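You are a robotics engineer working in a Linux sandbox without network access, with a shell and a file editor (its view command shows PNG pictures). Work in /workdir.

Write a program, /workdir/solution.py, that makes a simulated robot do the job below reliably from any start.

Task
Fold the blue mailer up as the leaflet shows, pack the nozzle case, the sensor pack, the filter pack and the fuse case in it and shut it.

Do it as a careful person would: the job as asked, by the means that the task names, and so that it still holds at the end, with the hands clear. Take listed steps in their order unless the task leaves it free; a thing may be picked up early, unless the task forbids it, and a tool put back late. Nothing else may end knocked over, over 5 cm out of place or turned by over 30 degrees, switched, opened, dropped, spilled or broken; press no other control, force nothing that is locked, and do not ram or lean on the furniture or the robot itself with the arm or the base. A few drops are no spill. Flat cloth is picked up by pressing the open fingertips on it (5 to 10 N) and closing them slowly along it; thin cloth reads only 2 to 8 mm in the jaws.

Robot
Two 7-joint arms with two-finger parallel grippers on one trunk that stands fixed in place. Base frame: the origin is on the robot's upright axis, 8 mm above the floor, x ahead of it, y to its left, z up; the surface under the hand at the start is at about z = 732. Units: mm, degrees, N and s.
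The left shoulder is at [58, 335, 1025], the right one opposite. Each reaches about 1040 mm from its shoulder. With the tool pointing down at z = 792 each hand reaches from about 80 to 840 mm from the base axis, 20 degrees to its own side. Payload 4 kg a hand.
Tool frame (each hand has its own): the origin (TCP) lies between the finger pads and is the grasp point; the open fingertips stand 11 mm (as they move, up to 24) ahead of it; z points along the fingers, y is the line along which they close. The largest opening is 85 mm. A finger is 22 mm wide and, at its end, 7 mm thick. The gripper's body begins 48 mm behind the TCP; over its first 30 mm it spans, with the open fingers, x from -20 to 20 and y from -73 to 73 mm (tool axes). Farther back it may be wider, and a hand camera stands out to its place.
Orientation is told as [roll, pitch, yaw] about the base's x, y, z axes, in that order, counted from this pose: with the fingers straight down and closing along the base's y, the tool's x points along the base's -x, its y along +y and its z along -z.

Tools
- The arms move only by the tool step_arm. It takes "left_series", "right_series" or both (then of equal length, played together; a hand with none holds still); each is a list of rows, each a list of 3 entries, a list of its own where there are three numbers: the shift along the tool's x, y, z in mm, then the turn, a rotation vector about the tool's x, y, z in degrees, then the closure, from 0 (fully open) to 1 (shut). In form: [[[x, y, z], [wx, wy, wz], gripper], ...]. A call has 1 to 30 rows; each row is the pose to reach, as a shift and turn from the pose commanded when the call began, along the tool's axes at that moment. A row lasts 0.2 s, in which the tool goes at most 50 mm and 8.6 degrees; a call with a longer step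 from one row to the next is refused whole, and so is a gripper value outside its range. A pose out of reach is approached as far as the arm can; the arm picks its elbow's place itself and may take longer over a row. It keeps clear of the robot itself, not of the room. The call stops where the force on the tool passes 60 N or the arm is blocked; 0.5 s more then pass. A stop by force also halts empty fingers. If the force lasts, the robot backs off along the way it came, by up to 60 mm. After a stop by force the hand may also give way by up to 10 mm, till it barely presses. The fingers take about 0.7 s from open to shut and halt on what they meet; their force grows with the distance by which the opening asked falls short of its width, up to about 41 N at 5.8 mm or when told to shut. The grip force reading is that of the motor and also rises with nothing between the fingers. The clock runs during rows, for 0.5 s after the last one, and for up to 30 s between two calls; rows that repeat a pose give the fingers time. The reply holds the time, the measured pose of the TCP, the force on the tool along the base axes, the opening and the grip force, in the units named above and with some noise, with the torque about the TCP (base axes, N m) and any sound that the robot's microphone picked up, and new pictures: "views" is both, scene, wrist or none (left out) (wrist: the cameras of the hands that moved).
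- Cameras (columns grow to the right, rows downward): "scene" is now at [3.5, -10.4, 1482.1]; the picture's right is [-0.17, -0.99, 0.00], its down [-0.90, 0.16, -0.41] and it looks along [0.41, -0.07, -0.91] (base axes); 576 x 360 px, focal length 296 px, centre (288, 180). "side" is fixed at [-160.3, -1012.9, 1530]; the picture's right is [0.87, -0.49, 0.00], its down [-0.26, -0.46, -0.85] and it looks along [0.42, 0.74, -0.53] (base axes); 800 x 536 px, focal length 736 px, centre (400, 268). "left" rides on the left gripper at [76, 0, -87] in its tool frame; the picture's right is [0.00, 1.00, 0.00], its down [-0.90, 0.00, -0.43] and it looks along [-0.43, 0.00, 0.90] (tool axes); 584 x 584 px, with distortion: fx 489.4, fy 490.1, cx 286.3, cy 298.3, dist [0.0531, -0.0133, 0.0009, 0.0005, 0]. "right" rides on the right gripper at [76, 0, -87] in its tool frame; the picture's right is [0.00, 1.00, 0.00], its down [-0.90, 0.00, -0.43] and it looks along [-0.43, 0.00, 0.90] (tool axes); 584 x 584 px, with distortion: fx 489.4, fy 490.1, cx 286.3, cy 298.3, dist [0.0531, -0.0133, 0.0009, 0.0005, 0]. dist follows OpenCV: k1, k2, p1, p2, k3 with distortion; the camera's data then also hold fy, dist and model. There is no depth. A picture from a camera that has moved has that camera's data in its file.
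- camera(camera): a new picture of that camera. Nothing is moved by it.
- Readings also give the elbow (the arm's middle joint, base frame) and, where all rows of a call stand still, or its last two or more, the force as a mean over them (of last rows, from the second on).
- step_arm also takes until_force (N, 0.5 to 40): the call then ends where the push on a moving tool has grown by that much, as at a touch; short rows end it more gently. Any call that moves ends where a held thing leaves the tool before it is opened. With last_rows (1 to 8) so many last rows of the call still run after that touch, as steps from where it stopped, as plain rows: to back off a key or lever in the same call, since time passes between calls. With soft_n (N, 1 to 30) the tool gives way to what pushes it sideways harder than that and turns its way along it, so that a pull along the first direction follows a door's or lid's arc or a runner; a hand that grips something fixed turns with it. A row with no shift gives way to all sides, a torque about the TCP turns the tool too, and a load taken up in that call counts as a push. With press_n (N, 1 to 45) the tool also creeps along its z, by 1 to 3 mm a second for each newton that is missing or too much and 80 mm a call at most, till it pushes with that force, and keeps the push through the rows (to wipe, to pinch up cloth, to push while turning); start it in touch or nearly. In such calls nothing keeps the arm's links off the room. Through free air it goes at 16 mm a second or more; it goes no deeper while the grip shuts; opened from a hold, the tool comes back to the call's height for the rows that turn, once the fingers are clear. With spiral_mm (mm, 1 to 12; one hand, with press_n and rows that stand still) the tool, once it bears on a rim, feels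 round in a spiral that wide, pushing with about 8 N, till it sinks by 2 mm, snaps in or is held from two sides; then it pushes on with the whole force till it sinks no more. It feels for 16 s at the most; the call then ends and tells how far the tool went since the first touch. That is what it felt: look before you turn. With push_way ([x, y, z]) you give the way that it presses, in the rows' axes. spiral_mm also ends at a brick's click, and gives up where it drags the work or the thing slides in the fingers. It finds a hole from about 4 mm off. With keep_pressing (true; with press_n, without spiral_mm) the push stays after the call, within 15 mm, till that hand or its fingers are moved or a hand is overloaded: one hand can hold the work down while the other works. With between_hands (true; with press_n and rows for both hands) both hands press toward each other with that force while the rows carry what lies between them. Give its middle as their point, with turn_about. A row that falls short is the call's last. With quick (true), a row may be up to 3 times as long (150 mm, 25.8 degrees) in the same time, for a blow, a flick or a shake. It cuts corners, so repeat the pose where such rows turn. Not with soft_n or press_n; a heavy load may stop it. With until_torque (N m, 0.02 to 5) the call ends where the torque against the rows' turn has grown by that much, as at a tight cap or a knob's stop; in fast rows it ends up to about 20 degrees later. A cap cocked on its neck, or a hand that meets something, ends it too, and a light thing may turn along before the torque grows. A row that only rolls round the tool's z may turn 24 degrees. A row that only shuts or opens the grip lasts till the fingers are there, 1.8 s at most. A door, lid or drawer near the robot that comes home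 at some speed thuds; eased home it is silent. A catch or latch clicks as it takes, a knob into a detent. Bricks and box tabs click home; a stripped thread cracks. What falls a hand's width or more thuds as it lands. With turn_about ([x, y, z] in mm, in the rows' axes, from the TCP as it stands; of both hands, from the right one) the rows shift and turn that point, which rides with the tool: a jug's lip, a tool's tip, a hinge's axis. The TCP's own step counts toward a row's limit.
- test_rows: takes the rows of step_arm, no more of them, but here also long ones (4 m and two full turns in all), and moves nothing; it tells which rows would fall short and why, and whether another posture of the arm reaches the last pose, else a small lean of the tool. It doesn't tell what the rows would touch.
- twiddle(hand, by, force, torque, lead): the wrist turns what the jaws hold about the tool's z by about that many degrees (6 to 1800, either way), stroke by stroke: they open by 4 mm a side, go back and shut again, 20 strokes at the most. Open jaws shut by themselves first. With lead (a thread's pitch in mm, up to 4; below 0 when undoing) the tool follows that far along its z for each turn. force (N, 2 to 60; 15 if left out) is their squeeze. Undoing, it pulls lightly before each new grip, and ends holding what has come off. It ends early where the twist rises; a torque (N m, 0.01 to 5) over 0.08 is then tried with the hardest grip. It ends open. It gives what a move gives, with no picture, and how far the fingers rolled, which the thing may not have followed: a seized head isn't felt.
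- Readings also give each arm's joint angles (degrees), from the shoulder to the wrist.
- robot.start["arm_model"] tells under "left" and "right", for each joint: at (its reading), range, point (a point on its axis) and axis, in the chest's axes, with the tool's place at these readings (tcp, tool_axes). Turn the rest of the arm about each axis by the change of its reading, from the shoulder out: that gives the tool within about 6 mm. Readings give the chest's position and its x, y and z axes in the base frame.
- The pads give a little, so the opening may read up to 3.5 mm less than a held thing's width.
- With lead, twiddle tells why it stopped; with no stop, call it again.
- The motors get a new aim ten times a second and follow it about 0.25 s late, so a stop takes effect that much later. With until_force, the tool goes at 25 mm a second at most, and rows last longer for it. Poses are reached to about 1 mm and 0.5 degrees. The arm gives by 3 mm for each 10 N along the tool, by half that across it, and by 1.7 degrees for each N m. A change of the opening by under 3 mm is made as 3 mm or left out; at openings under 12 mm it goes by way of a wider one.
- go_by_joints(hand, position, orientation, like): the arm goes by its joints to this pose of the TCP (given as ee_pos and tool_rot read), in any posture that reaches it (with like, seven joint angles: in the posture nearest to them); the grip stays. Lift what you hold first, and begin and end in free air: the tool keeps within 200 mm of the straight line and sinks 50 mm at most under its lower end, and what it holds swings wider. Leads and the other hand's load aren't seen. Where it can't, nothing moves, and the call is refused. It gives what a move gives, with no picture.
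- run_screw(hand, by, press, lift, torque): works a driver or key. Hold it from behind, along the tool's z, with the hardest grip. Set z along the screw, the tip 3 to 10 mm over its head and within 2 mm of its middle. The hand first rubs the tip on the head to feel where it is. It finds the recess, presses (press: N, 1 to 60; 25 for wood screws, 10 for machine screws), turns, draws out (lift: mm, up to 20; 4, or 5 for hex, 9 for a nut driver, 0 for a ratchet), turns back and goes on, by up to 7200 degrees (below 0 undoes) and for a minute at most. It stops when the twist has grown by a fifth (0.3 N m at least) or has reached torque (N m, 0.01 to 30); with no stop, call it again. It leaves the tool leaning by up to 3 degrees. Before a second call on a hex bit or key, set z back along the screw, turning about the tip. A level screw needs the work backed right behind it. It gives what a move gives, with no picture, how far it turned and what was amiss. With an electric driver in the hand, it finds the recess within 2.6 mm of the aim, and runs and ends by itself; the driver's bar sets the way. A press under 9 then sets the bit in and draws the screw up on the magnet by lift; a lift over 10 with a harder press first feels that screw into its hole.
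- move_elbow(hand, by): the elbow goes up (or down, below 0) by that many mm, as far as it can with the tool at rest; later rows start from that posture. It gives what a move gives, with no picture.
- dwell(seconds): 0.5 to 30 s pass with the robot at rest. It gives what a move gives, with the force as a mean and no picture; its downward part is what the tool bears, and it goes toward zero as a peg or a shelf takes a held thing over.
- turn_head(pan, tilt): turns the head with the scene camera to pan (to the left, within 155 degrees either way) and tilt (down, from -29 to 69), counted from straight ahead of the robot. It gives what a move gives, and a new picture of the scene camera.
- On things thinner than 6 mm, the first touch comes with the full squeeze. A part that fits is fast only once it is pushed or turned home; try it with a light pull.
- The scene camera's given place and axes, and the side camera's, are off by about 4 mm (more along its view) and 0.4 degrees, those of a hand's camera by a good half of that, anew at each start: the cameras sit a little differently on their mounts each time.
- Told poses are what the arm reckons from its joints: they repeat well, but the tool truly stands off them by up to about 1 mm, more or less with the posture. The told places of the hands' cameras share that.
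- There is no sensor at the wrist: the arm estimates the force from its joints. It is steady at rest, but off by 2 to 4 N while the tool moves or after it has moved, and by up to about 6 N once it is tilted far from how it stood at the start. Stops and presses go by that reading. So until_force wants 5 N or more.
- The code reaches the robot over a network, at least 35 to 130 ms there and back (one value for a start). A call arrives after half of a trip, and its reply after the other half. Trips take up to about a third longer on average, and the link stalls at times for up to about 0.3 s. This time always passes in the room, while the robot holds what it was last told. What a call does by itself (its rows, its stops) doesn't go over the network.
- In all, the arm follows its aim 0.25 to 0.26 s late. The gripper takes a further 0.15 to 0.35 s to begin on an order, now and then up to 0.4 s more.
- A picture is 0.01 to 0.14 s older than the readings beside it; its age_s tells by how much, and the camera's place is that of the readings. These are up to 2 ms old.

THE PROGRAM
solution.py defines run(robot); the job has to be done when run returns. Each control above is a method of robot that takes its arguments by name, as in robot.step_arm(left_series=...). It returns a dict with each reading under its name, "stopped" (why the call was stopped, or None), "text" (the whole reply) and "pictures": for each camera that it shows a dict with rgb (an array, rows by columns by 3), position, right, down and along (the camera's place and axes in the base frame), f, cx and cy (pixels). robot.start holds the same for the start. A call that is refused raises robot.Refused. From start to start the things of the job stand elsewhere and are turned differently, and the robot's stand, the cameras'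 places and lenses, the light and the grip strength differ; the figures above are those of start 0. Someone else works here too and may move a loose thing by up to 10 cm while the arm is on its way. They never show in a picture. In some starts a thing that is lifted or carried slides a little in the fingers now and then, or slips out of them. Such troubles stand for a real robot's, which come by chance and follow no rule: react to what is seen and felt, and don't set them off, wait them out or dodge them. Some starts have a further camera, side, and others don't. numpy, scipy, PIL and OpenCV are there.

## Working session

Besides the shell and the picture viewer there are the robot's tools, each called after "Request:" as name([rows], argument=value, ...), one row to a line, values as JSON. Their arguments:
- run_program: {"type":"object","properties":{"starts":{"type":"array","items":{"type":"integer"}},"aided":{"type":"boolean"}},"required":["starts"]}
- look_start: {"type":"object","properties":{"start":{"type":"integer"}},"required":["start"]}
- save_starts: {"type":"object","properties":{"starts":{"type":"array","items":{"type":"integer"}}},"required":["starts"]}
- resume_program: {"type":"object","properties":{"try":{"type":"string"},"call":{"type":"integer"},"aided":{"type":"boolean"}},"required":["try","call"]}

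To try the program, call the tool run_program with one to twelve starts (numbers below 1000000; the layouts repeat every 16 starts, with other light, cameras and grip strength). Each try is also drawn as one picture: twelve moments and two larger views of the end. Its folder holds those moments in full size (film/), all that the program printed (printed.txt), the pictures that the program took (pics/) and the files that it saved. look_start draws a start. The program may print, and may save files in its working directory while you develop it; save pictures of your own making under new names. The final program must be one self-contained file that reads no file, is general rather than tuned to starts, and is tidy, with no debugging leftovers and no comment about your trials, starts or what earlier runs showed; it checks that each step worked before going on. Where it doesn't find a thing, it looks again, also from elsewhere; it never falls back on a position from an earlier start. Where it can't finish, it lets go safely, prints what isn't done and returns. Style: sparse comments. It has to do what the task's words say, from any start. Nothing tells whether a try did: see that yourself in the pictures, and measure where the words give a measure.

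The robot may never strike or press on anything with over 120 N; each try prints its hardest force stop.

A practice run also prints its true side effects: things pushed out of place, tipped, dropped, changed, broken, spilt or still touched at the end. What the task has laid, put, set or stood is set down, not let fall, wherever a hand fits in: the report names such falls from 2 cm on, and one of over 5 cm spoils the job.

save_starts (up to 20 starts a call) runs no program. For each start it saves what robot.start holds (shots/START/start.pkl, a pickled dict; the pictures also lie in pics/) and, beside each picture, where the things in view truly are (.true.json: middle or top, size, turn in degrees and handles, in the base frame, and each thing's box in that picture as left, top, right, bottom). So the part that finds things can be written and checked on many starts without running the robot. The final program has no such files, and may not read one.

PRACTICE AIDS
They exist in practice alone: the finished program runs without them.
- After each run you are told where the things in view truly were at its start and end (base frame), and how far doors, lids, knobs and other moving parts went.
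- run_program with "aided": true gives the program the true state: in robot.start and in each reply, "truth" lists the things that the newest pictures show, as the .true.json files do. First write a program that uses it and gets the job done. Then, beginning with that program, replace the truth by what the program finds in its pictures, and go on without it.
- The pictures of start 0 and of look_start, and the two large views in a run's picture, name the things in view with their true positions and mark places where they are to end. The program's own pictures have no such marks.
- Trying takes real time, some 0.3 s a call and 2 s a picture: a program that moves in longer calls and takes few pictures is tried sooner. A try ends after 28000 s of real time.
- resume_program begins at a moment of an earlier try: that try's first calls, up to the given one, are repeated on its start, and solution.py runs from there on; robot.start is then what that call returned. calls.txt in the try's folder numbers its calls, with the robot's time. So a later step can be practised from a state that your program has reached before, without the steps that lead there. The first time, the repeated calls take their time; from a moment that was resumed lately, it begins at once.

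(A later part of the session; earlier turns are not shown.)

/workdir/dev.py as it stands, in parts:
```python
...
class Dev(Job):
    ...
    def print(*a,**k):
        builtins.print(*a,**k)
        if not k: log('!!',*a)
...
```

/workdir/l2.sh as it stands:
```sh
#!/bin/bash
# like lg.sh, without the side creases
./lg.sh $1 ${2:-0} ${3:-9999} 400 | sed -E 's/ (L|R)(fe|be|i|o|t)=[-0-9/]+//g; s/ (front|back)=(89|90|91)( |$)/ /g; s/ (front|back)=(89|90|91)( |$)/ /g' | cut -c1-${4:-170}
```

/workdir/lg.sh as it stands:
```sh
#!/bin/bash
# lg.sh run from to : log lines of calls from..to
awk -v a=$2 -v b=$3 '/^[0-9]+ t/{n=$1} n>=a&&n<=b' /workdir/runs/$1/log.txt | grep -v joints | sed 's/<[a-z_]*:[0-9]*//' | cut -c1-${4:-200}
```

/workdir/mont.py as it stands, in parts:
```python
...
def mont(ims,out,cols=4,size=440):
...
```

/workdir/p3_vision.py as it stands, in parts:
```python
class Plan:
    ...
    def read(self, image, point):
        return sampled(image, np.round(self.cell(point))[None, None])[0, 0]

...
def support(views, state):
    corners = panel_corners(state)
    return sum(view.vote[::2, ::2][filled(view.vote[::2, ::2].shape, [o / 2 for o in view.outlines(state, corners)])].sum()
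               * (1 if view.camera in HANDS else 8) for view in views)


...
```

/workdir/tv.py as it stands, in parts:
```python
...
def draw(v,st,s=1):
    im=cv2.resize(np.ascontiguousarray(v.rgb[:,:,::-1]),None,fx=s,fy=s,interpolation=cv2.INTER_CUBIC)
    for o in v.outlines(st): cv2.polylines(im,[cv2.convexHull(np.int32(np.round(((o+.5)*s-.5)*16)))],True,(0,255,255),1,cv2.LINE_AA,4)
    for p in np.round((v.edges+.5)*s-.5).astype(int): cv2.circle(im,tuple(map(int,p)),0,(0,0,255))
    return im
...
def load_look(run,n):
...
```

```bash
cd /workdir && ./l2.sh 073_start4 468 492 230; echo; ./l2.sh 073_start1 455 478 230; echo;  ./l2.sh 073_start2 440 473 230
```

```text
469 t705 approach:2 |l -102.7,-5.1,138.3 w60.0 F1,-1,-0 M0,1 y1 Lw=82 lid=-31 Rw=87 flap=51
  LOOK 473 448.5,5.4,733.7 -92.6 err 0.4,-0.5,-0.1 0.6 mis 0.050,0.068,0.075 front=91/90 back=90/90 lid=-30/-31 flap=51/51 Lw=87/82 Rw=94/87 0.6s
474 t707 press:2 |l -102.8,-4.9,62.9 w60.0 F2,0,0 M0,-1 y1 Lw=82 lid=-31 Rw=87
475 t709 press:6 |l -101.7,-4.0,57.0 w62.0 F0,-3,27 M0,-1 y1 Lw=82 lid=-31 Rw=87
476 t709 press:6 |l -101.2,-3.7,57.0 w62.8 F-0,-3,33 M0,-1 y1 Lw=82 lid=-31 Rw=87
  LOOK 479 448.1,4.8,733.7 -93.1 err -0.2,-0.2,-0.1 1.1 mis 0.051,0.038,0.079 front=92/90 back=90/90 lid=-30/-31 flap=51/51 Lw=87/82 Rw=94/87 0.7s
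480 t712 tuck_flap:4 |r 0.2,83.3,145.4 w70.0 F-0,-1,3 M-0,-0 y1 Lw=82 lid=-31 Rw=87 flap=51
    ~~ 481 blue mailer 448,5,735 -> 421,3,735 tilt 0
    ~~ 481 nozzle case 453,62,745 -> 439,57,745 tilt 0
    ~~ 481 sensor pack 447,-57,745 -> 398,-58,745 tilt 0
    ~~ 481 filter pack 472,0,745 -> 440,-10,745 tilt 0
    ~~ 481 fuse case 430,1,745 -> 402,3,745 tilt 0
    >> 481 stopped in row 10 (left hand): the held thing left the tool; the commanded pose is now the measured one
    >> 482 stopped in row 1 (right hand): the held thing left the tool; the commanded pose is now the measured one
483 t718 play:13 |r 0.6,-49.4,138.7 w74.8 F5,-1,16 M4,-30 y-12 Lw=81 lid=29 Rw=87 flap=52
483 t718 play:13 |r 0.6,-49.4,138.7 w74.8 F5,-1,16 M4,-30 y-12 Lw=81 lid=29 Rw=87 flap=52
483 t718 tuck_flap:5 |r 0.6,-49.4,138.7 w74.8 F5,-1,16 M4,-30 y-12 Lw=81 lid=29 Rw=87 flap=52
484 t720 tuck_flap:6 |r 1.0,-35.7,142.9 w70.0 F8,-5,23 M3,-27 y-11 Lw=81 lid=24 Rw=87 flap=61
    ~~ 485 nozzle case 438,58,745 -> 418,60,745 tilt 0
    ~~ 485 fuse case 402,3,745 -> 389,0,745 tilt 0
    >> 485 stopped in row 11 (right hand): the held thing left the tool; the commanded pose is now the measured one
486 t726 play:13 |r -2.5,-37.9,90.4 w71.2 F6,6,38 M4,-38 y-3 Lw=78 lid=27 Rw=87 flap=97
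486 t726 tuck_flap:9 |r -2.5,-37.9,90.4 w71.2 F6,6,38 M4,-38 y-3 Lw=78 lid=27 Rw=87 flap=97
487 t728 wait |l -106.3,-5.8,41.5 w58.8 F-0,-1,0 |r -2.5,-37.6,90.5 w70.8 F6,6,38 M4,-38 y-3 Lw=78 lid=27 Rw=87 flap=97
    ~~ 488 blue mailer 410,3,735 -> 380,3,735 tilt 0
    ~~ 488 nozzle case 417,60,745 -> 387,60,745 tilt 0
    ~~ 488 sensor pack 396,-61,745 -> 368,-61,745 tilt 0
    ~~ 488 filter pack 430,-7,745 -> 401,-7,745 tilt 0
    ~~ 488 fuse case 389,1,745 -> 360,0,745 tilt 0
    >> 488 stopped in row 3 (right hand): the held thing left the tool; the commanded pose is now the measured one
489 t730 play:13 |r 0.5,-51.9,115.2 w64.4 F0,-0,2 M6,-68 y-2 Lw=78 lid=6 Rw=87 flap=80
489 t730 tuck_flap:11 |r 0.5,-51.9,115.2 w64.4 F0,-0,2 M6,-68 y-2 Lw=78 lid=6 Rw=87 flap=80
  LOOK 492 436.0,-1.8,733.7 -95.2 err 0.3,-56.2,-0.1 0.2 mis 0.198,0.294,0.129 front=92/90 back=88/91 lid=54/6 flap=45/80 Lw=87/78 Rw=94/87 1.1s
!! Setback: the flap has missed the inside of the front wall

456 t671 approach:2 |l -102.8,-5.6,138.9 w60.1 F1,1,-2 M0,0 y-0 Lw=88 lid=-31 Rw=83 flap=52
  LOOK 460 446.7,-4.9,741.1 -88.9 err 0.1,0.3,0.5 -0.1 mis 0.052,0.064,0.076 front=92/90 back=90/90 lid=-31/-31 flap=55/52 Lw=95/88 Rw=86/83 0.6s
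461 t673 press:2 |l -103.0,-5.0,63.6 w60.1 F2,1,0 M0,0 y-0 Lw=88 lid=-31 Rw=83
462 t675 press:6 |l -101.8,-4.6,56.5 w61.7 F-0,-1,26 M0,0 y-0 Lw=88 lid=-31 Rw=83
463 t676 press:6 |l -101.7,-4.4,56.3 w62.0 F-1,-2,32 M0,0 y-0 Lw=88 lid=-31 Rw=83
  LOOK 466 446.5,-5.6,741.1 -88.9 err -0.6,0.5,0.5 -0.1 mis 0.057,0.050,0.076 front=92/90 back=89/90 lid=-30/-31 flap=54/52 Lw=95/88 Rw=86/83 0.7s
467 t679 tuck_flap:4 |r -0.7,84.4,144.9 w70.1 F-0,-0,0 M-1,0 y-0 Lw=88 lid=-31 Rw=83 flap=52
    ~~ 468 blue mailer 447,-5,743 -> 422,-12,743 tilt 0
    ~~ 468 nozzle case 451,52,752 -> 438,44,752 tilt 0
    ~~ 468 sensor pack 452,-67,753 -> 407,-74,753 tilt 0
    ~~ 468 filter pack 473,-9,752 -> 446,-21,752 tilt 0
    ~~ 468 fuse case 429,-9,752 -> 403,-12,752 tilt 0
    >> 468 stopped in row 10 (left hand): the held thing left the tool; the commanded pose is now the measured one
469 t683 play:13 |r -0.1,-50.0,137.6 w72.8 F2,0,14 M6,-25 y-11 Lw=88 lid=33 Rw=84 flap=52
469 t683 tuck_flap:5 |r -0.1,-50.0,137.6 w72.8 F2,0,14 M6,-25 y-11 Lw=88 lid=33 Rw=84 flap=52
    ~~ 470 sensor pack 407,-74,753 -> 419,-76,753 tilt 0
470 t685 tuck_flap:6 |r 1.4,-37.0,140.2 w68.8 F6,-4,16 M7,-18 y-8 Lw=88 lid=30 Rw=83 flap=58
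    ~~ 471 blue mailer 429,-13,743 -> 402,-11,743 tilt 0
    ~~ 471 nozzle case 442,44,752 -> 415,46,752 tilt 0
    ~~ 471 sensor pack 419,-76,753 -> 394,-76,753 tilt 0
    ~~ 471 filter pack 454,-21,752 -> 428,-19,752 tilt 0
    ~~ 471 fuse case 410,-14,752 -> 385,-13,752 tilt 0
471 t690 tuck_flap:9 |r -3.8,-40.9,85.0 w67.3 F5,5,32 M5,-45 y-6 Lw=88 lid=33 flap=119
472 t692 wait |l -105.1,-4.3,40.2 w60.5 F0,2,-1 |r -4.0,-50.3,75.2 w67.3 F-0,-2,18 M5,-45 y-6 Lw=88 lid=57 flap=124
    >> 473 stopped in row 3 (right hand): the held thing left the tool; the commanded pose is now the measured one
474 t694 play:13 |r 0.3,-53.1,114.6 w63.5 F0,-1,-0 M9,-46 y-4 Lw=88 lid=32 Rw=84 flap=103
474 t694 tuck_flap:11 |r 0.3,-53.1,114.6 w63.5 F0,-1,-0 M9,-46 y-4 Lw=88 lid=32 Rw=84 flap=103
  LOOK 477 400.3,-13.0,741.1 -93.4 err 1.9,0.8,0.5 0.4 mis 0.074,0.052,0.004 front=92/90 back=90/91 lid=33/32 flap=103/103 Lw=95/88 Rw=86/84 0.9s
!! Setback: the flap has missed the inside of the front wall
478 t698 withdraw:10 |r -5.5,-6.7,224.4 w63.2 F-0,-1,-1 M2,1 y0 Lw=88 lid=25 flap=71

441 t695 approach:2 |l -103.8,-5.9,138.1 w60.0 F0,0,1 M0,-0 y-0 Lw=83 lid=-32 Rw=89 flap=52
  LOOK 445 446.7,5.3,737.6 -90.8 err 0.3,-0.7,-0.0 -0.2 mis 0.050,0.065,0.072 front=92/90 back=90/90 lid=-32/-32 flap=55/52 Lw=88/83 Rw=91/89 0.6s
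446 t698 press:2 |l -103.1,-5.1,64.4 w60.0 F1,-0,0 M0,-1 y-0 Lw=83 lid=-32 Rw=89
447 t700 press:6 |l -101.8,-4.6,57.1 w63.2 F1,-2,28 M0,-1 y-0 Lw=83 lid=-32 Rw=89
448 t702 press:6 |l -102.4,-4.3,57.0 w63.2 F0,-3,34 M0,-1 y-0 Lw=83 lid=-32 Rw=89
  LOOK 451 446.7,5.3,737.6 -91.1 err 0.3,-0.7,-0.0 0.1 mis 0.055,0.021,0.074 front=92/90 back=89/90 lid=-32/-32 flap=55/52 Lw=88/83 Rw=91/89 0.6s
452 t705 tuck_flap:4 |r 0.4,87.2,143.2 w70.0 F-2,-0,1 M0,-1 y0 Lw=83 lid=-32 Rw=89 flap=52
453 t708 tuck_flap:5 |r 0.2,-51.4,131.9 w70.4 F-1,-0,1 M1,-4 y-1 Lw=88 lid=45 Rw=89 flap=52
454 t710 tuck_flap:6 |r -0.1,-38.5,127.7 w42.3 F-2,-2,1 M1,-4 y-1 Lw=88 lid=46 Rw=89 flap=52
455 t714 tuck_flap:9 |r -0.1,-51.0,65.7 w64.8 F-1,2,4 M1,-3 y-1 Lw=88 lid=84 Rw=89 flap=96
456 t717 wait |l -102.3,-5.5,56.7 w63.2 F0,-4,32 |r -0.0,-51.1,65.6 w64.8 F-1,2,4 M1,-3 y-1 Lw=88 lid=84 Rw=89 flap=95
457 t719 tuck_flap:11 |r 0.5,-51.0,114.5 w64.4 F0,0,0 M1,-3 y-1 Lw=88 lid=84 flap=95
  LOOK 460 444.3,4.3,737.6 -92.5 err 0.3,-0.2,-0.0 0.5 mis 0.003,0.001,0.000 front=91/89 back=92/90 lid=83/84 flap=96/95 Lw=88/88 Rw=91/89 0.3s
461 t721 shut:7 |r 0.5,-33.4,112.6 w0.0 F-0,-1,0 M0,-0 y0 Lw=88 lid=84 flap=95
462 t723 shut:8 |r -0.3,-33.6,63.2 w0.0 F-0,0,4 M0,-0 y0 Lw=88 lid=87 Rw=89 flap=93
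463 t724 press:2 |r -0.3,-33.7,63.1 w0.0 F-1,1,3 M0,-0 y0 Lw=88 lid=87 Rw=89 flap=93
464 t725 press:6 |r 0.1,-33.7,55.9 w0.0 F1,-2,11 M0,-0 y0 Lw=88 lid=91 flap=88
465 t726 press:6 |r 0.1,-33.6,55.9 w0.0 F1,-1,13 M0,-0 y0 Lw=88 lid=91 flap=88
466 t730 wait |l -103.3,-5.6,56.7 w63.2 F0,-4,31 |r 0.1,-33.6,55.9 w0.0 F1,-1,13 M0,-0 y0 Lw=88 lid=91 flap=88
467 t731 shut:11 |r 1.2,-34.7,157.8 w0.0 F-1,-1,-1 M0,-0 y0 Lw=88 lid=91 flap=88
468 t733 release_box:2 |l -103.2,-5.7,127.4 w63.6 F2,0,0 M0,-0 y0 Lw=88 lid=91 flap=88
469 t736 stand_by:2 |l -156.8,-17.1,230.9 w85.0 F-2,-0,1 |r 162.8,-1.3,229.0 w85.0 F-1,0,-0 M0,-0 y0 Lw=88 Rw=89
  LOOK 472 443.7,3.8,737.6 -92.4 err -0.2,0.3,-0.0 0.4 mis 0.002,0.001,0.001 front=91/89 back=91/91 lid=88/91 flap=90/88 Lw=88/88 Rw=91/89 0.3s
!! tries 0:1@33 1:1@119 2:1@143 3:1@174 4:1@196 5:1@234 6:1@267 7:1@284 8:1@301 9:1@319 10:1@347 11:1@384 12:1@412 13:1@440 14:1@473
```

```bash
cd /workdir && grep -h "tries" runs/073_start{1,4,14,9,5,7,0,11}/printed.txt; for s in 1 4; do grep -n "bend_wing\|^[0-9]* t[0-9]* wait" runs/073_start$s/log.txt | grep -A3 -B1 "bend_wing:1[23]" | sed -E 's/ (L|R)(fe|be|i|o|t)=[-0-9/]+//g' | cut -c1-200; done
```

```text
tries 0:1@33 1:1@114 2:1@138 3:1@169 4:1@191 5:1@227 6:1@260 7:1@277 8:1@294 9:1@312 10:1@340 11:1@377 12:1@416 13:1@455 14:2@527
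tries 0:1@35 1:1@130 2:1@154 3:1@184 4:1@206 5:1@242 6:1@275 7:1@292 8:1@309 9:1@327 10:1@355 11:1@391 12:2@439 13:1@468 14:3@620
tries 0:2@51 1:1@139 2:1@163 3:1@194 4:1@216 5:1@251 6:1@284 7:6@333
tries 0:1@35 1:1@112 2:1@136 3:1@167 4:1@189 5:1@225 6:1@258 7:1@279 8:1@296 9:1@315 10:1@344 11:1@379 12:1@418 13:1@447 14:1@477
tries 0:1@33 1:1@96 2:1@141 3:1@172 4:1@194 5:1@230 6:2@298 7:1@315 8:1@332 9:1@350 10:1@378 11:2@433 12:1@471 13:1@499 14:1@532
tries 0:1@34 1:1@140 2:1@164 3:1@195 4:1@220 5:2@289 6:1@322 7:1@339 8:1@356 9:1@374 10:1@402 11:1@439 12:1@467 13:1@495 14:1@525
tries 0:1@33 1:1@106 2:1@130 3:1@161 4:1@183 5:1@219 6:1@252 7:1@269 8:1@286 9:2@321 10:1@350 11:1@386 12:1@425 13:1@464 14:1@497
tries 0:4@87 1:1@208 2:1@232 3:1@263 4:1@285 5:1@322 6:1@356 7:1@373 8:1@390 9:1@408 10:1@436 11:1@472 12:1@500 13:1@529 14:1@562
239:264 t418 bend_wing:7 |r 21.8,101.7,145.7 w7.1 F-1,-0,3 M1,-1 y-0 back=90 lid=-26 flap=10
241:268 t420 bend_wing:12 |l -111.8,106.7,106.2 w0.0 F1,0,-0 M0,0 y-0 back=90 lid=-26 flap=10
242:269 t423 bend_wing:13 |l -59.6,60.9,127.1 w0.0 F-2,1,-1 M11,1 y5 back=90 Lw=158 lid=-26 flap=12
243:270 t425 wait |l -59.9,60.9,127.1 w0.0 F-2,1,-1 |r 22.1,103.5,145.5 w7.8 F1,0,3 M10,0 y5 back=90 Lw=158 lid=-26 flap=12
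245:271 t428 bend_wing:15 |l -189.2,62.7,227.2 w0.0 F1,-1,-2 M6,0 y4 back=90 Lw=88 lid=-26 flap=11
246:272 t430 bend_wing:17 |r 21.6,151.4,213.1 w54.9 F-0,-1,-0 M6,-1 y3 back=90 Lw=88 lid=-28 flap=2
--
253:281 t443 bend_wing:7 |l -21.7,94.1,149.8 w4.3 F0,0,4 M1,2 y-0 back=90 Lw=88 lid=-21 flap=8
255:285 t445 bend_wing:12 |r 111.8,99.5,112.4 w0.0 F-3,-0,1 M1,2 y-0 back=90 Lw=88 lid=-20 flap=8
256:286 t448 bend_wing:13 |r 59.3,51.9,127.6 w0.0 F0,-1,0 M-0,6 y-0 back=91 Lw=88 lid=-19 Rw=149 flap=6
257:287 t450 wait |l -22.4,93.7,151.2 w4.0 F-1,1,5 |r 59.2,52.0,127.7 w0.0 F-1,-1,0 M-0,6 y-0 back=91 Lw=88 lid=-19 Rw=149 flap=6
259:288 t454 bend_wing:15 |r 188.7,53.9,226.1 w0.0 F-1,0,0 M-0,6 y-0 back=91 Lw=88 lid=-19 Rw=83 flap=6
260:289 t456 bend_wing:17 |l -22.5,136.0,222.9 w54.9 F1,2,-1 M-0,4 y-0 back=91 Lw=88 lid=-28 Rw=83 flap=1
254:279 t456 bend_wing:7 |r 22.2,98.9,147.5 w4.8 F1,1,6 M-1,0 y0 TILT2 back=90 lid=-21 flap=11
256:283 t458 bend_wing:12 |l -111.5,103.5,108.7 w0.0 F1,0,-0 M0,1 y0 TILT2 back=90 lid=-21 flap=11
257:284 t461 bend_wing:13 |l -59.4,56.6,127.2 w0.0 F-1,-2,-1 M-1,2 y-1 TILT2 back=90 Lw=148 lid=-20 flap=10
258:285 t464 wait |l -59.1,57.0,127.6 w0.0 F-0,-2,-1 |r 23.4,99.6,148.5 w4.4 F2,1,7 M-1,2 y-1 TILT2 back=90 Lw=148 lid=-20 flap=10
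260:286 t467 bend_wing:15 |l -188.9,58.2,227.2 w0.0 F1,-1,-2 M-1,2 y-1 TILT2 back=90 Lw=82 lid=-20 flap=10
261:287 t470 bend_wing:17 |r 22.0,147.8,214.9 w54.8 F1,-1,1 M-2,-5 y-1 back=90 Lw=82 lid=-27 flap=1
--
268:296 t482 bend_wing:7 |l -22.0,91.1,152.2 w3.6 F0,-1,3 M-1,6 y0 back=91 Lw=82 lid=-18 flap=5
270:300 t484 bend_wing:12 |r 111.9,100.1,110.7 w0.0 F-0,-1,1 M1,1 y0 back=90 Lw=82 lid=-17 flap=4
271:301 t487 bend_wing:13 |r 58.9,52.0,126.6 w0.0 F1,-1,1 M-1,3 y0 back=91 Lw=82 lid=-16 Rw=157 flap=4
272:302 t490 wait |l -21.6,86.3,152.9 w3.6 F0,-0,4 |r 59.9,52.4,126.5 w0.0 F1,-1,1 M-1,4 y0 back=91 Lw=82 lid=-16 Rw=157 flap=4
274:303 t492 bend_wing:15 |r 189.1,53.9,225.9 w0.0 F-1,1,-1 M-1,4 y0 back=91 Lw=82 lid=-16 Rw=88 flap=4
275:304 t494 bend_wing:17 |l -21.7,129.4,226.4 w54.8 F1,-1,-1 M-1,3 y0 back=91 Lw=82 lid=-27 Rw=88 flap=2
```

```bash
cd /workdir && ./l2.sh 073_start14 278 290 260; grep -h "LOOK" runs/073_start14/log.txt | cut -c1-60 | awk 'NR%3==0' | head -40
```

```text
278 t464 roll_side:14 |r 93.3,0.3,120.8 w0.0 F-1,0,-0 M0,-0 y0 
279 t467 fold_side:13 |l -94.6,-0.1,124.5 w30.4 F0,0,0 M0,1 y0
280 t470 stand_by:2 |l -160.6,-9.9,229.0 w85.0 F-0,1,-1 |r 159.7,-10.0,230.1 w85.0 F-2,-0,-0 M0,1 y0 flap=1
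  LOOK 283 474.3,4.3,746.9 -89.6 err 0.3,0.7,-0.3 -0.4 mis 0.001,0.038,0.001 front=92/89 back=89/89 lid=-28/-28 0.4s
  SEE 283 s fil 413,-313 e-2,-1 fus 522,-324 e-1,-1 sen 679,329 e30,3
== CHECKPOINT 7 call 284: bend the left wing
285 t475 bend_wing:5 |l -201.3,119.3,201.0 w0.0 F0,-0,-1 M0,1 y-0 lid=-28 flap=1
    >> 286 right hand out of reach, approached as far as the arm can: row 6 (row 6: joint 6 at its end (1 is at the shoulder); short by 9.0 mm and 1.0 degrees)
286 t477 approach:2 |r 28.0,132.6,220.3 w54.7 F1,1,-1 M0,1 y-0 lid=-28 flap=1
!! Setback: a pose is out of reach
    >> 287 right hand out of reach, approached as far as the arm can: row 5 (row 5: joint 6 at its end (1 is at the shoulder); short by 7.0 mm and 0.0 degrees)
287 t479 withdraw:10 |r 27.9,131.9,223.7 w54.7 F-1,1,0 M0,1 y-0 lid=-28 flap=1
288 t481 withdraw:10 |l -208.0,121.7,227.8 w0.0 F-1,1,-2 M0,1 y-0 lid=-28 flap=1
289 t484 stand_by:2 |l -161.0,-8.9,229.5 w85.0 F-0,-0,1 |r 160.6,-10.3,229.9 w85.0 F-2,-1,-1 M0,1 y-0 flap=1
  LOOK 292 474.6,4.2,746.9 -89.5 err 0.2,0.4,-0.3 -0.5 mis 0.001,0.039,0.001 front=92/89 back=89/89 lid=-28/-28 0.3s
  SEE 292 s fil 413,-313 e-2,-1 fus 522,-324 e-1,-1 sen 1054,-514 e405,-840
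  LOOK 78 445.2,35.5,746.9 258.7 err 0.5,-0.1,-0.3 0.3 mis 0
  LOOK 115 496.2,55.9,746.9 183.7 err -0.7,0.9,-0.3 0.3 mis 
  LOOK 147 496.5,55.2,746.9 183.8 err -0.5,0.2,-0.3 0.2 mis 
  LOOK 180 472.0,3.5,746.9 -89.6 err 0.5,-0.0,-0.3 -0.4 mis 
  LOOK 215 472.4,3.4,746.9 -89.7 err 0.4,-0.4,-0.3 -0.3 mis 
  LOOK 257 474.2,4.4,746.9 -90.0 err 0.4,-1.2,-0.3 0.0 mis 0
  LOOK 300 474.4,4.4,746.9 -89.5 err 0.4,0.6,-0.3 -0.5 mis 0
  LOOK 324 474.4,4.4,746.9 -89.5 err 0.4,0.6,-0.3 -0.5 mis 0
```

```bash
cd /workdir; cat ed.py; cat cl2.py
```

```text
def sub(f,a,b):
    s=open(f).read(); assert s.count(a)==1,(f,a,s.count(a)); open(f,'w').write(s.replace(a,b))
def fn(f,name,new):
    """replace a def (method or function) by new text"""
    import re
    s=open(f).read(); m=re.search(r'^( *)def '+name+r'\(.*?(?=\n\n+(?:\1|)(?:def |class |@|[A-Z_]+ = )|\n*\Z)',s,re.S|re.M); assert m,name
    open(f,'w').write(s[:m.start()]+new.strip('\n')+s[m.end():])
# dev: hand-hand and hand-mailer clearance with the real parts
import glob
for f in sorted(glob.glob('p[1-9]*.py')): exec(open(f).read())
def boxes(w):
    h=w/2; d=24-tip_ahead(w); k=60+13*w/85
    B={}
    for sg in (1,-1):
        for n,(x,y0,y1,s0,s1) in dict(pad=(11,h,h+6.5,0,37.5),fol=(7,h+3,h+12.5,6.5,44),el=(14,h+3,h+31,44,60),kn=(19,h*.6+8,(h+31+k)/2,60,75-d/2),kn2=(19,10,k,75-d/2,105-d)).items():
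            B[n+'+-'[sg<0]]=([-x,min(sg*y0,sg*y1),s0],[x,max(sg*y0,sg*y1),s1])
    B['palm']=([-19,-30,73-d],[19,30,105-d]); B['body']=([-38,-38,100-d],[38,38,330]); B['box']=([-58,-18,103-d],[-37,18,143-d])
    B['cam']=([38,-18,103-d],[90,18,137-d]); B['vis']=([0,-50,150-d],[80,50,180-d])
    return B
def pts(p):
    return {n:p.tip+np.array([(x,y,-s) for x in np.linspace(lo[0],hi[0],7) for y in np.linspace(lo[1],hi[1],7) for s in np.linspace(lo[2],hi[2],15)])@p.R.T for n,(lo,hi) in boxes(p.w).items()}
def gaps(p,P,lim=25):
    out=[]
    for n,q in P.items():
        q=(q-p.tip)@p.R*(1,1,-1)
        out.append(min((np.linalg.norm(np.maximum(np.maximum(np.array(lo)-q,q-np.array(hi)),0),axis=1).min(),n,b) for b,(lo,hi) in boxes(p.w).items()))
    return ' '.join('%s/%s:%.0f'%(n,b,d) for d,n,b in sorted(out) if d<lim)
def mailer(**k):
    st={**dict.fromkeys(PANELS,0.),'x':0,'y':0,'z':0,'yaw':0,'front':90,'back':90,'lid':-24,**dict.fromkeys(EARS,90),**{a.replace('_',' '):b for a,b in k.items()}}
    return {n:edge_points([c]) for n,c in zip(PANELS,panel_corners(st))}
```

```bash
cd /workdir && ./l2.sh 073_start0 286 321 200; echo; ./l2.sh 073_start9 258 266 220
```

```text
287 t473 approach:2 |l -102.5,-5.4,138.8 w60.0 F-0,-2,1 M-1,-0 y-0 Lw=85 lid=-28 Rw=89 flap=1
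289 t474 press:2 |l -103.0,-5.6,63.3 w60.0 F1,-2,-0 M-1,-0 y-0 Lw=85 lid=-28 Rw=89
290 t476 press:6 |l -101.6,-4.8,57.2 w61.5 F-2,-6,25 M-0,-0 y-0 Lw=85 lid=-28 Rw=89
291 t477 press:6 |l -101.7,-4.6,57.1 w62.5 F-1,-7,33 M-0,-0 y-0 Lw=85 lid=-28 Rw=89
  LOOK 294 446.5,-1.3,731.7 -90.6 err -0.3,-0.5,0.9 -0.4 mis 0.001,0.031,0.005 front=92/90 back=90/91 lid=-28/-28 flap=2/1 Lw=91/85 Rw=92/89 0.3s
295 t481 bend_flap:3 |r 43.3,110.3,170.2 w3.2 F-2,-3,1 M-0,-0 y-0 Lw=85 lid=-27 Rw=89 flap=7
296 t485 bend_flap:4 |r 43.5,111.1,155.2 w2.8 F-2,4,4 M-0,1 y1 Lw=85 lid=-35 Rw=89 flap=94
297 t487 wait |l -101.8,-3.9,57.0 w62.0 F-1,-6,33 |r 43.5,111.1,154.9 w2.8 F-1,4,4 M-0,1 y1 Lw=85 lid=-35 Rw=89 flap=94
298 t490 bend_flap:6 |r 43.3,81.3,233.6 w40.5 F-1,3,-1 M-0,1 y1 Lw=85 Rw=89 flap=51
299 t492 release_box:2 |l -101.9,-4.2,128.1 w62.0 F1,-1,0 M-0,1 y1 Lw=85 lid=-30 Rw=89 flap=51
300 t494 stand_by:2 |l -159.5,-11.5,230.7 w85.0 F-0,-0,-0 |r 160.9,-7.9,230.5 w85.0 F-1,1,-0 M-0,1 y1 Lw=85 Rw=89 flap=51
  LOOK 303 447.8,-1.6,731.7 -90.5 err -0.5,-0.8,-0.1 0.5 mis 0.001,0.092,0.005 front=92/90 back=90/90 lid=-30/-30 flap=0/51 Lw=91/85 Rw=92/89 0.4s
304 t496 approach:2 |l -102.7,-4.9,138.8 w60.5 F-0,-2,-0 M-1,-1 y0 Lw=85 lid=-30 Rw=89 flap=51
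306 t497 press:2 |l -102.9,-5.1,63.2 w60.5 F1,-1,-0 M-1,-1 y0 Lw=85 lid=-30 Rw=89
307 t499 press:6 |l -101.7,-5.0,57.3 w60.8 F-1,-5,25 M-1,-1 y0 Lw=85 lid=-30 Rw=89
308 t500 press:6 |l -101.7,-4.1,57.2 w61.5 F-2,-5,33 M-1,-1 y0 Lw=85 lid=-30 Rw=89
  LOOK 311 447.6,-1.7,731.7 -90.5 err -0.6,-0.6,-0.1 0.5 mis 0.001,0.027,0.005 front=92/90 back=89/90 lid=-30/-30 flap=0/51 Lw=91/85 Rw=92/89 0.3s
312 t504 bend_flap:3 |r 42.3,110.3,170.5 w0.0 F-1,-1,2 M-1,0 y0 Lw=85 lid=-28 Rw=89 flap=51
313 t508 bend_flap:4 |r 42.7,113.6,160.0 w0.0 F-0,8,13 M-1,0 y0 Lw=85 lid=-36 Rw=89 flap=116
314 t511 wait |l -101.8,-3.9,57.1 w61.5 F-2,-4,33 |r 42.8,113.6,159.8 w0.0 F0,8,12 M-1,0 y0 Lw=85 lid=-36 Rw=89 flap=116
315 t514 bend_flap:6 |r 42.0,80.5,232.7 w40.0 F-1,1,1 M-1,0 y0 Lw=85 Rw=89 flap=65
316 t515 release_box:2 |l -101.5,-3.8,127.7 w61.5 F1,-1,-1 M-1,0 y0 Lw=85 lid=-28 Rw=89 flap=65
317 t517 stand_by:2 |l -159.5,-11.3,231.2 w85.0 F-0,-0,-1 |r 160.5,-8.4,230.3 w85.0 F-1,1,-1 M-1,0 y0 Lw=85 Rw=89 flap=65
  LOOK 320 447.6,-1.7,731.7 -90.5 err -0.8,0.4,-0.1 0.5 mis 0.001,0.086,0.011 front=92/90 back=91/91 lid=-28/-28 flap=67/65 Lw=91/85 Rw=92/89 0.5s
== CHECKPOINT 10 call 321: pack the nozzle case

259 t437 bend_wing:5 |l -200.7,119.2,202.9 w0.0 F2,-1,0 M-0,-0 y-0 lid=-29 flap=1
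    >> 260 right hand out of reach, approached as far as the arm can: row 6 (row 6: joint 6 at its end (1 is at the shoulder); short by 5.0 mm and 0.0 degrees)
260 t440 approach:2 |r 25.0,133.3,221.2 w55.6 F0,0,-1 M-0,-0 y-0 lid=-29 flap=1
262 t447 bend_wing:7 |r 21.8,94.6,150.6 w4.0 F-1,-2,4 M1,4 y1 lid=-20 flap=7
  LOOK 265 482.2,-3.7,730.8 -89.3 err -0.7,-0.2,-0.2 0.3 mis 0.001,0.031,0.108 front=92/89 back=89/90 lid=-17/-20 flap=7/7 0.4s
266 t450 bend_wing:12 |l -111.1,100.6,111.5 w0.0 F-2,0,1 M-1,-0 y0 lid=-20 flap=7
```

```bash
cd /workdir && cat tv.py mont.py
```

```text
import pickle,glob,time
for f in ('p1_arms.py','p2_model.py','p3_vision.py'): exec(open(f).read())
from mont import mont
def draw(v,st,s=1):
    im=cv2.resize(np.ascontiguousarray(v.rgb[:,:,::-1]),None,fx=s,fy=s,interpolation=cv2.INTER_CUBIC)
    for o in v.outlines(st): cv2.polylines(im,[cv2.convexHull(np.int32(np.round(((o+.5)*s-.5)*16)))],True,(0,255,255),1,cv2.LINE_AA,4)
    for p in np.round((v.edges+.5)*s-.5).astype(int): cv2.circle(im,tuple(map(int,p)),0,(0,0,255))
    return im
import json,os
def load_look(run,n):
    before,after,casts,T=pickle.load(open('runs/%s/looks/%03d.pkl'%(run,n),'rb'))
    looks=sorted(int(f[:-4]) for f in os.listdir('runs/%s/looks'%run))
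    fs=sorted(f[:-4] for f in os.listdir('runs/%s/pics'%run) if f.endswith('png'))
    tri=[fs[i:i+3] for i in range(len(fs)-2) if [f.split('_')[1] for f in fs[i:i+3]]==['scene','left','right'] and int(fs[i+2].split('_')[0])-int(fs[i].split('_')[0])==2]
    tri=tri[len(tri)-len(looks):][looks.index(n)]
    V=[]
    for f in tri:
        p=json.load(open('runs/%s/pics/%s.json'%(run,f))); p['rgb']=cv2.imread('runs/%s/pics/%s.png'%(run,f))[:,:,::-1]
        V.append(View(f.split('_')[1],p,casts[f.split('_')[1]]))
    return V,before,after,T
import sys,cv2,numpy as np
def mont(ims,out,cols=4,size=440):
    ims=[cv2.imread(i) if isinstance(i,str) else i for i in ims]
    T=[]
    for im in ims:
        s=size/max(im.shape[:2]); im=cv2.resize(im,None,fx=s,fy=s,interpolation=cv2.INTER_AREA if s<1 else cv2.INTER_CUBIC)
        T.append(im)
    H=max(t.shape[0] for t in T)
    T=[cv2.copyMakeBorder(t,0,H-t.shape[0],0,size-t.shape[1],cv2.BORDER_CONSTANT) for t in T]
    while len(T)%cols: T.append(T[0]*0)
    cv2.imwrite(out,np.vstack([np.hstack(T[i:i+cols]) for i in range(0,len(T),cols)]))
if __name__=='__main__':
    mont(sys.argv[4:],sys.argv[1],int(sys.argv[2]),int(sys.argv[3]))
```

```bash
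cd /workdir && cat > t.py <<'E'
exec(open('tv.py').read())
V,b,a,T=load_look('073_start0',303)
mont([draw(v,a) for v in V]+[draw(v,{**a,'flap':51}) for v in V],'v/a.png',3,480)
for st in (b,a):
  print({k:round(st[k],1) for k in('x','y','yaw','lid','flap','back')})
  for f in (0,20,40,51,60): print(f,[int(support([v],{**st,'flap':f})) for v in V])
E
python3 t.py
```

```text
{'x': np.float64(446.5), 'y': np.float64(-1.3), 'yaw': np.float64(-90.6), 'lid': np.float64(-27.6), 'flap': 50, 'back': np.float64(90.2)}
0 [11528, 14708, 15458]
20 [11360, 14708, 15458]
40 [11280, 14708, 15456]
51 [11288, 14708, 15449]
60 [10896, 14670, 15368]
{'x': np.float64(447.8), 'y': np.float64(-1.6), 'yaw': np.float64(-90.5), 'lid': np.float64(-30.3), 'flap': np.float64(0.0), 'back': np.float64(89.9)}
0 [11872, 14926, 16032]
20 [11648, 14926, 16032]
40 [11512, 14926, 16032]
51 [11488, 14926, 16032]
60 [11472, 14926, 16032]
```

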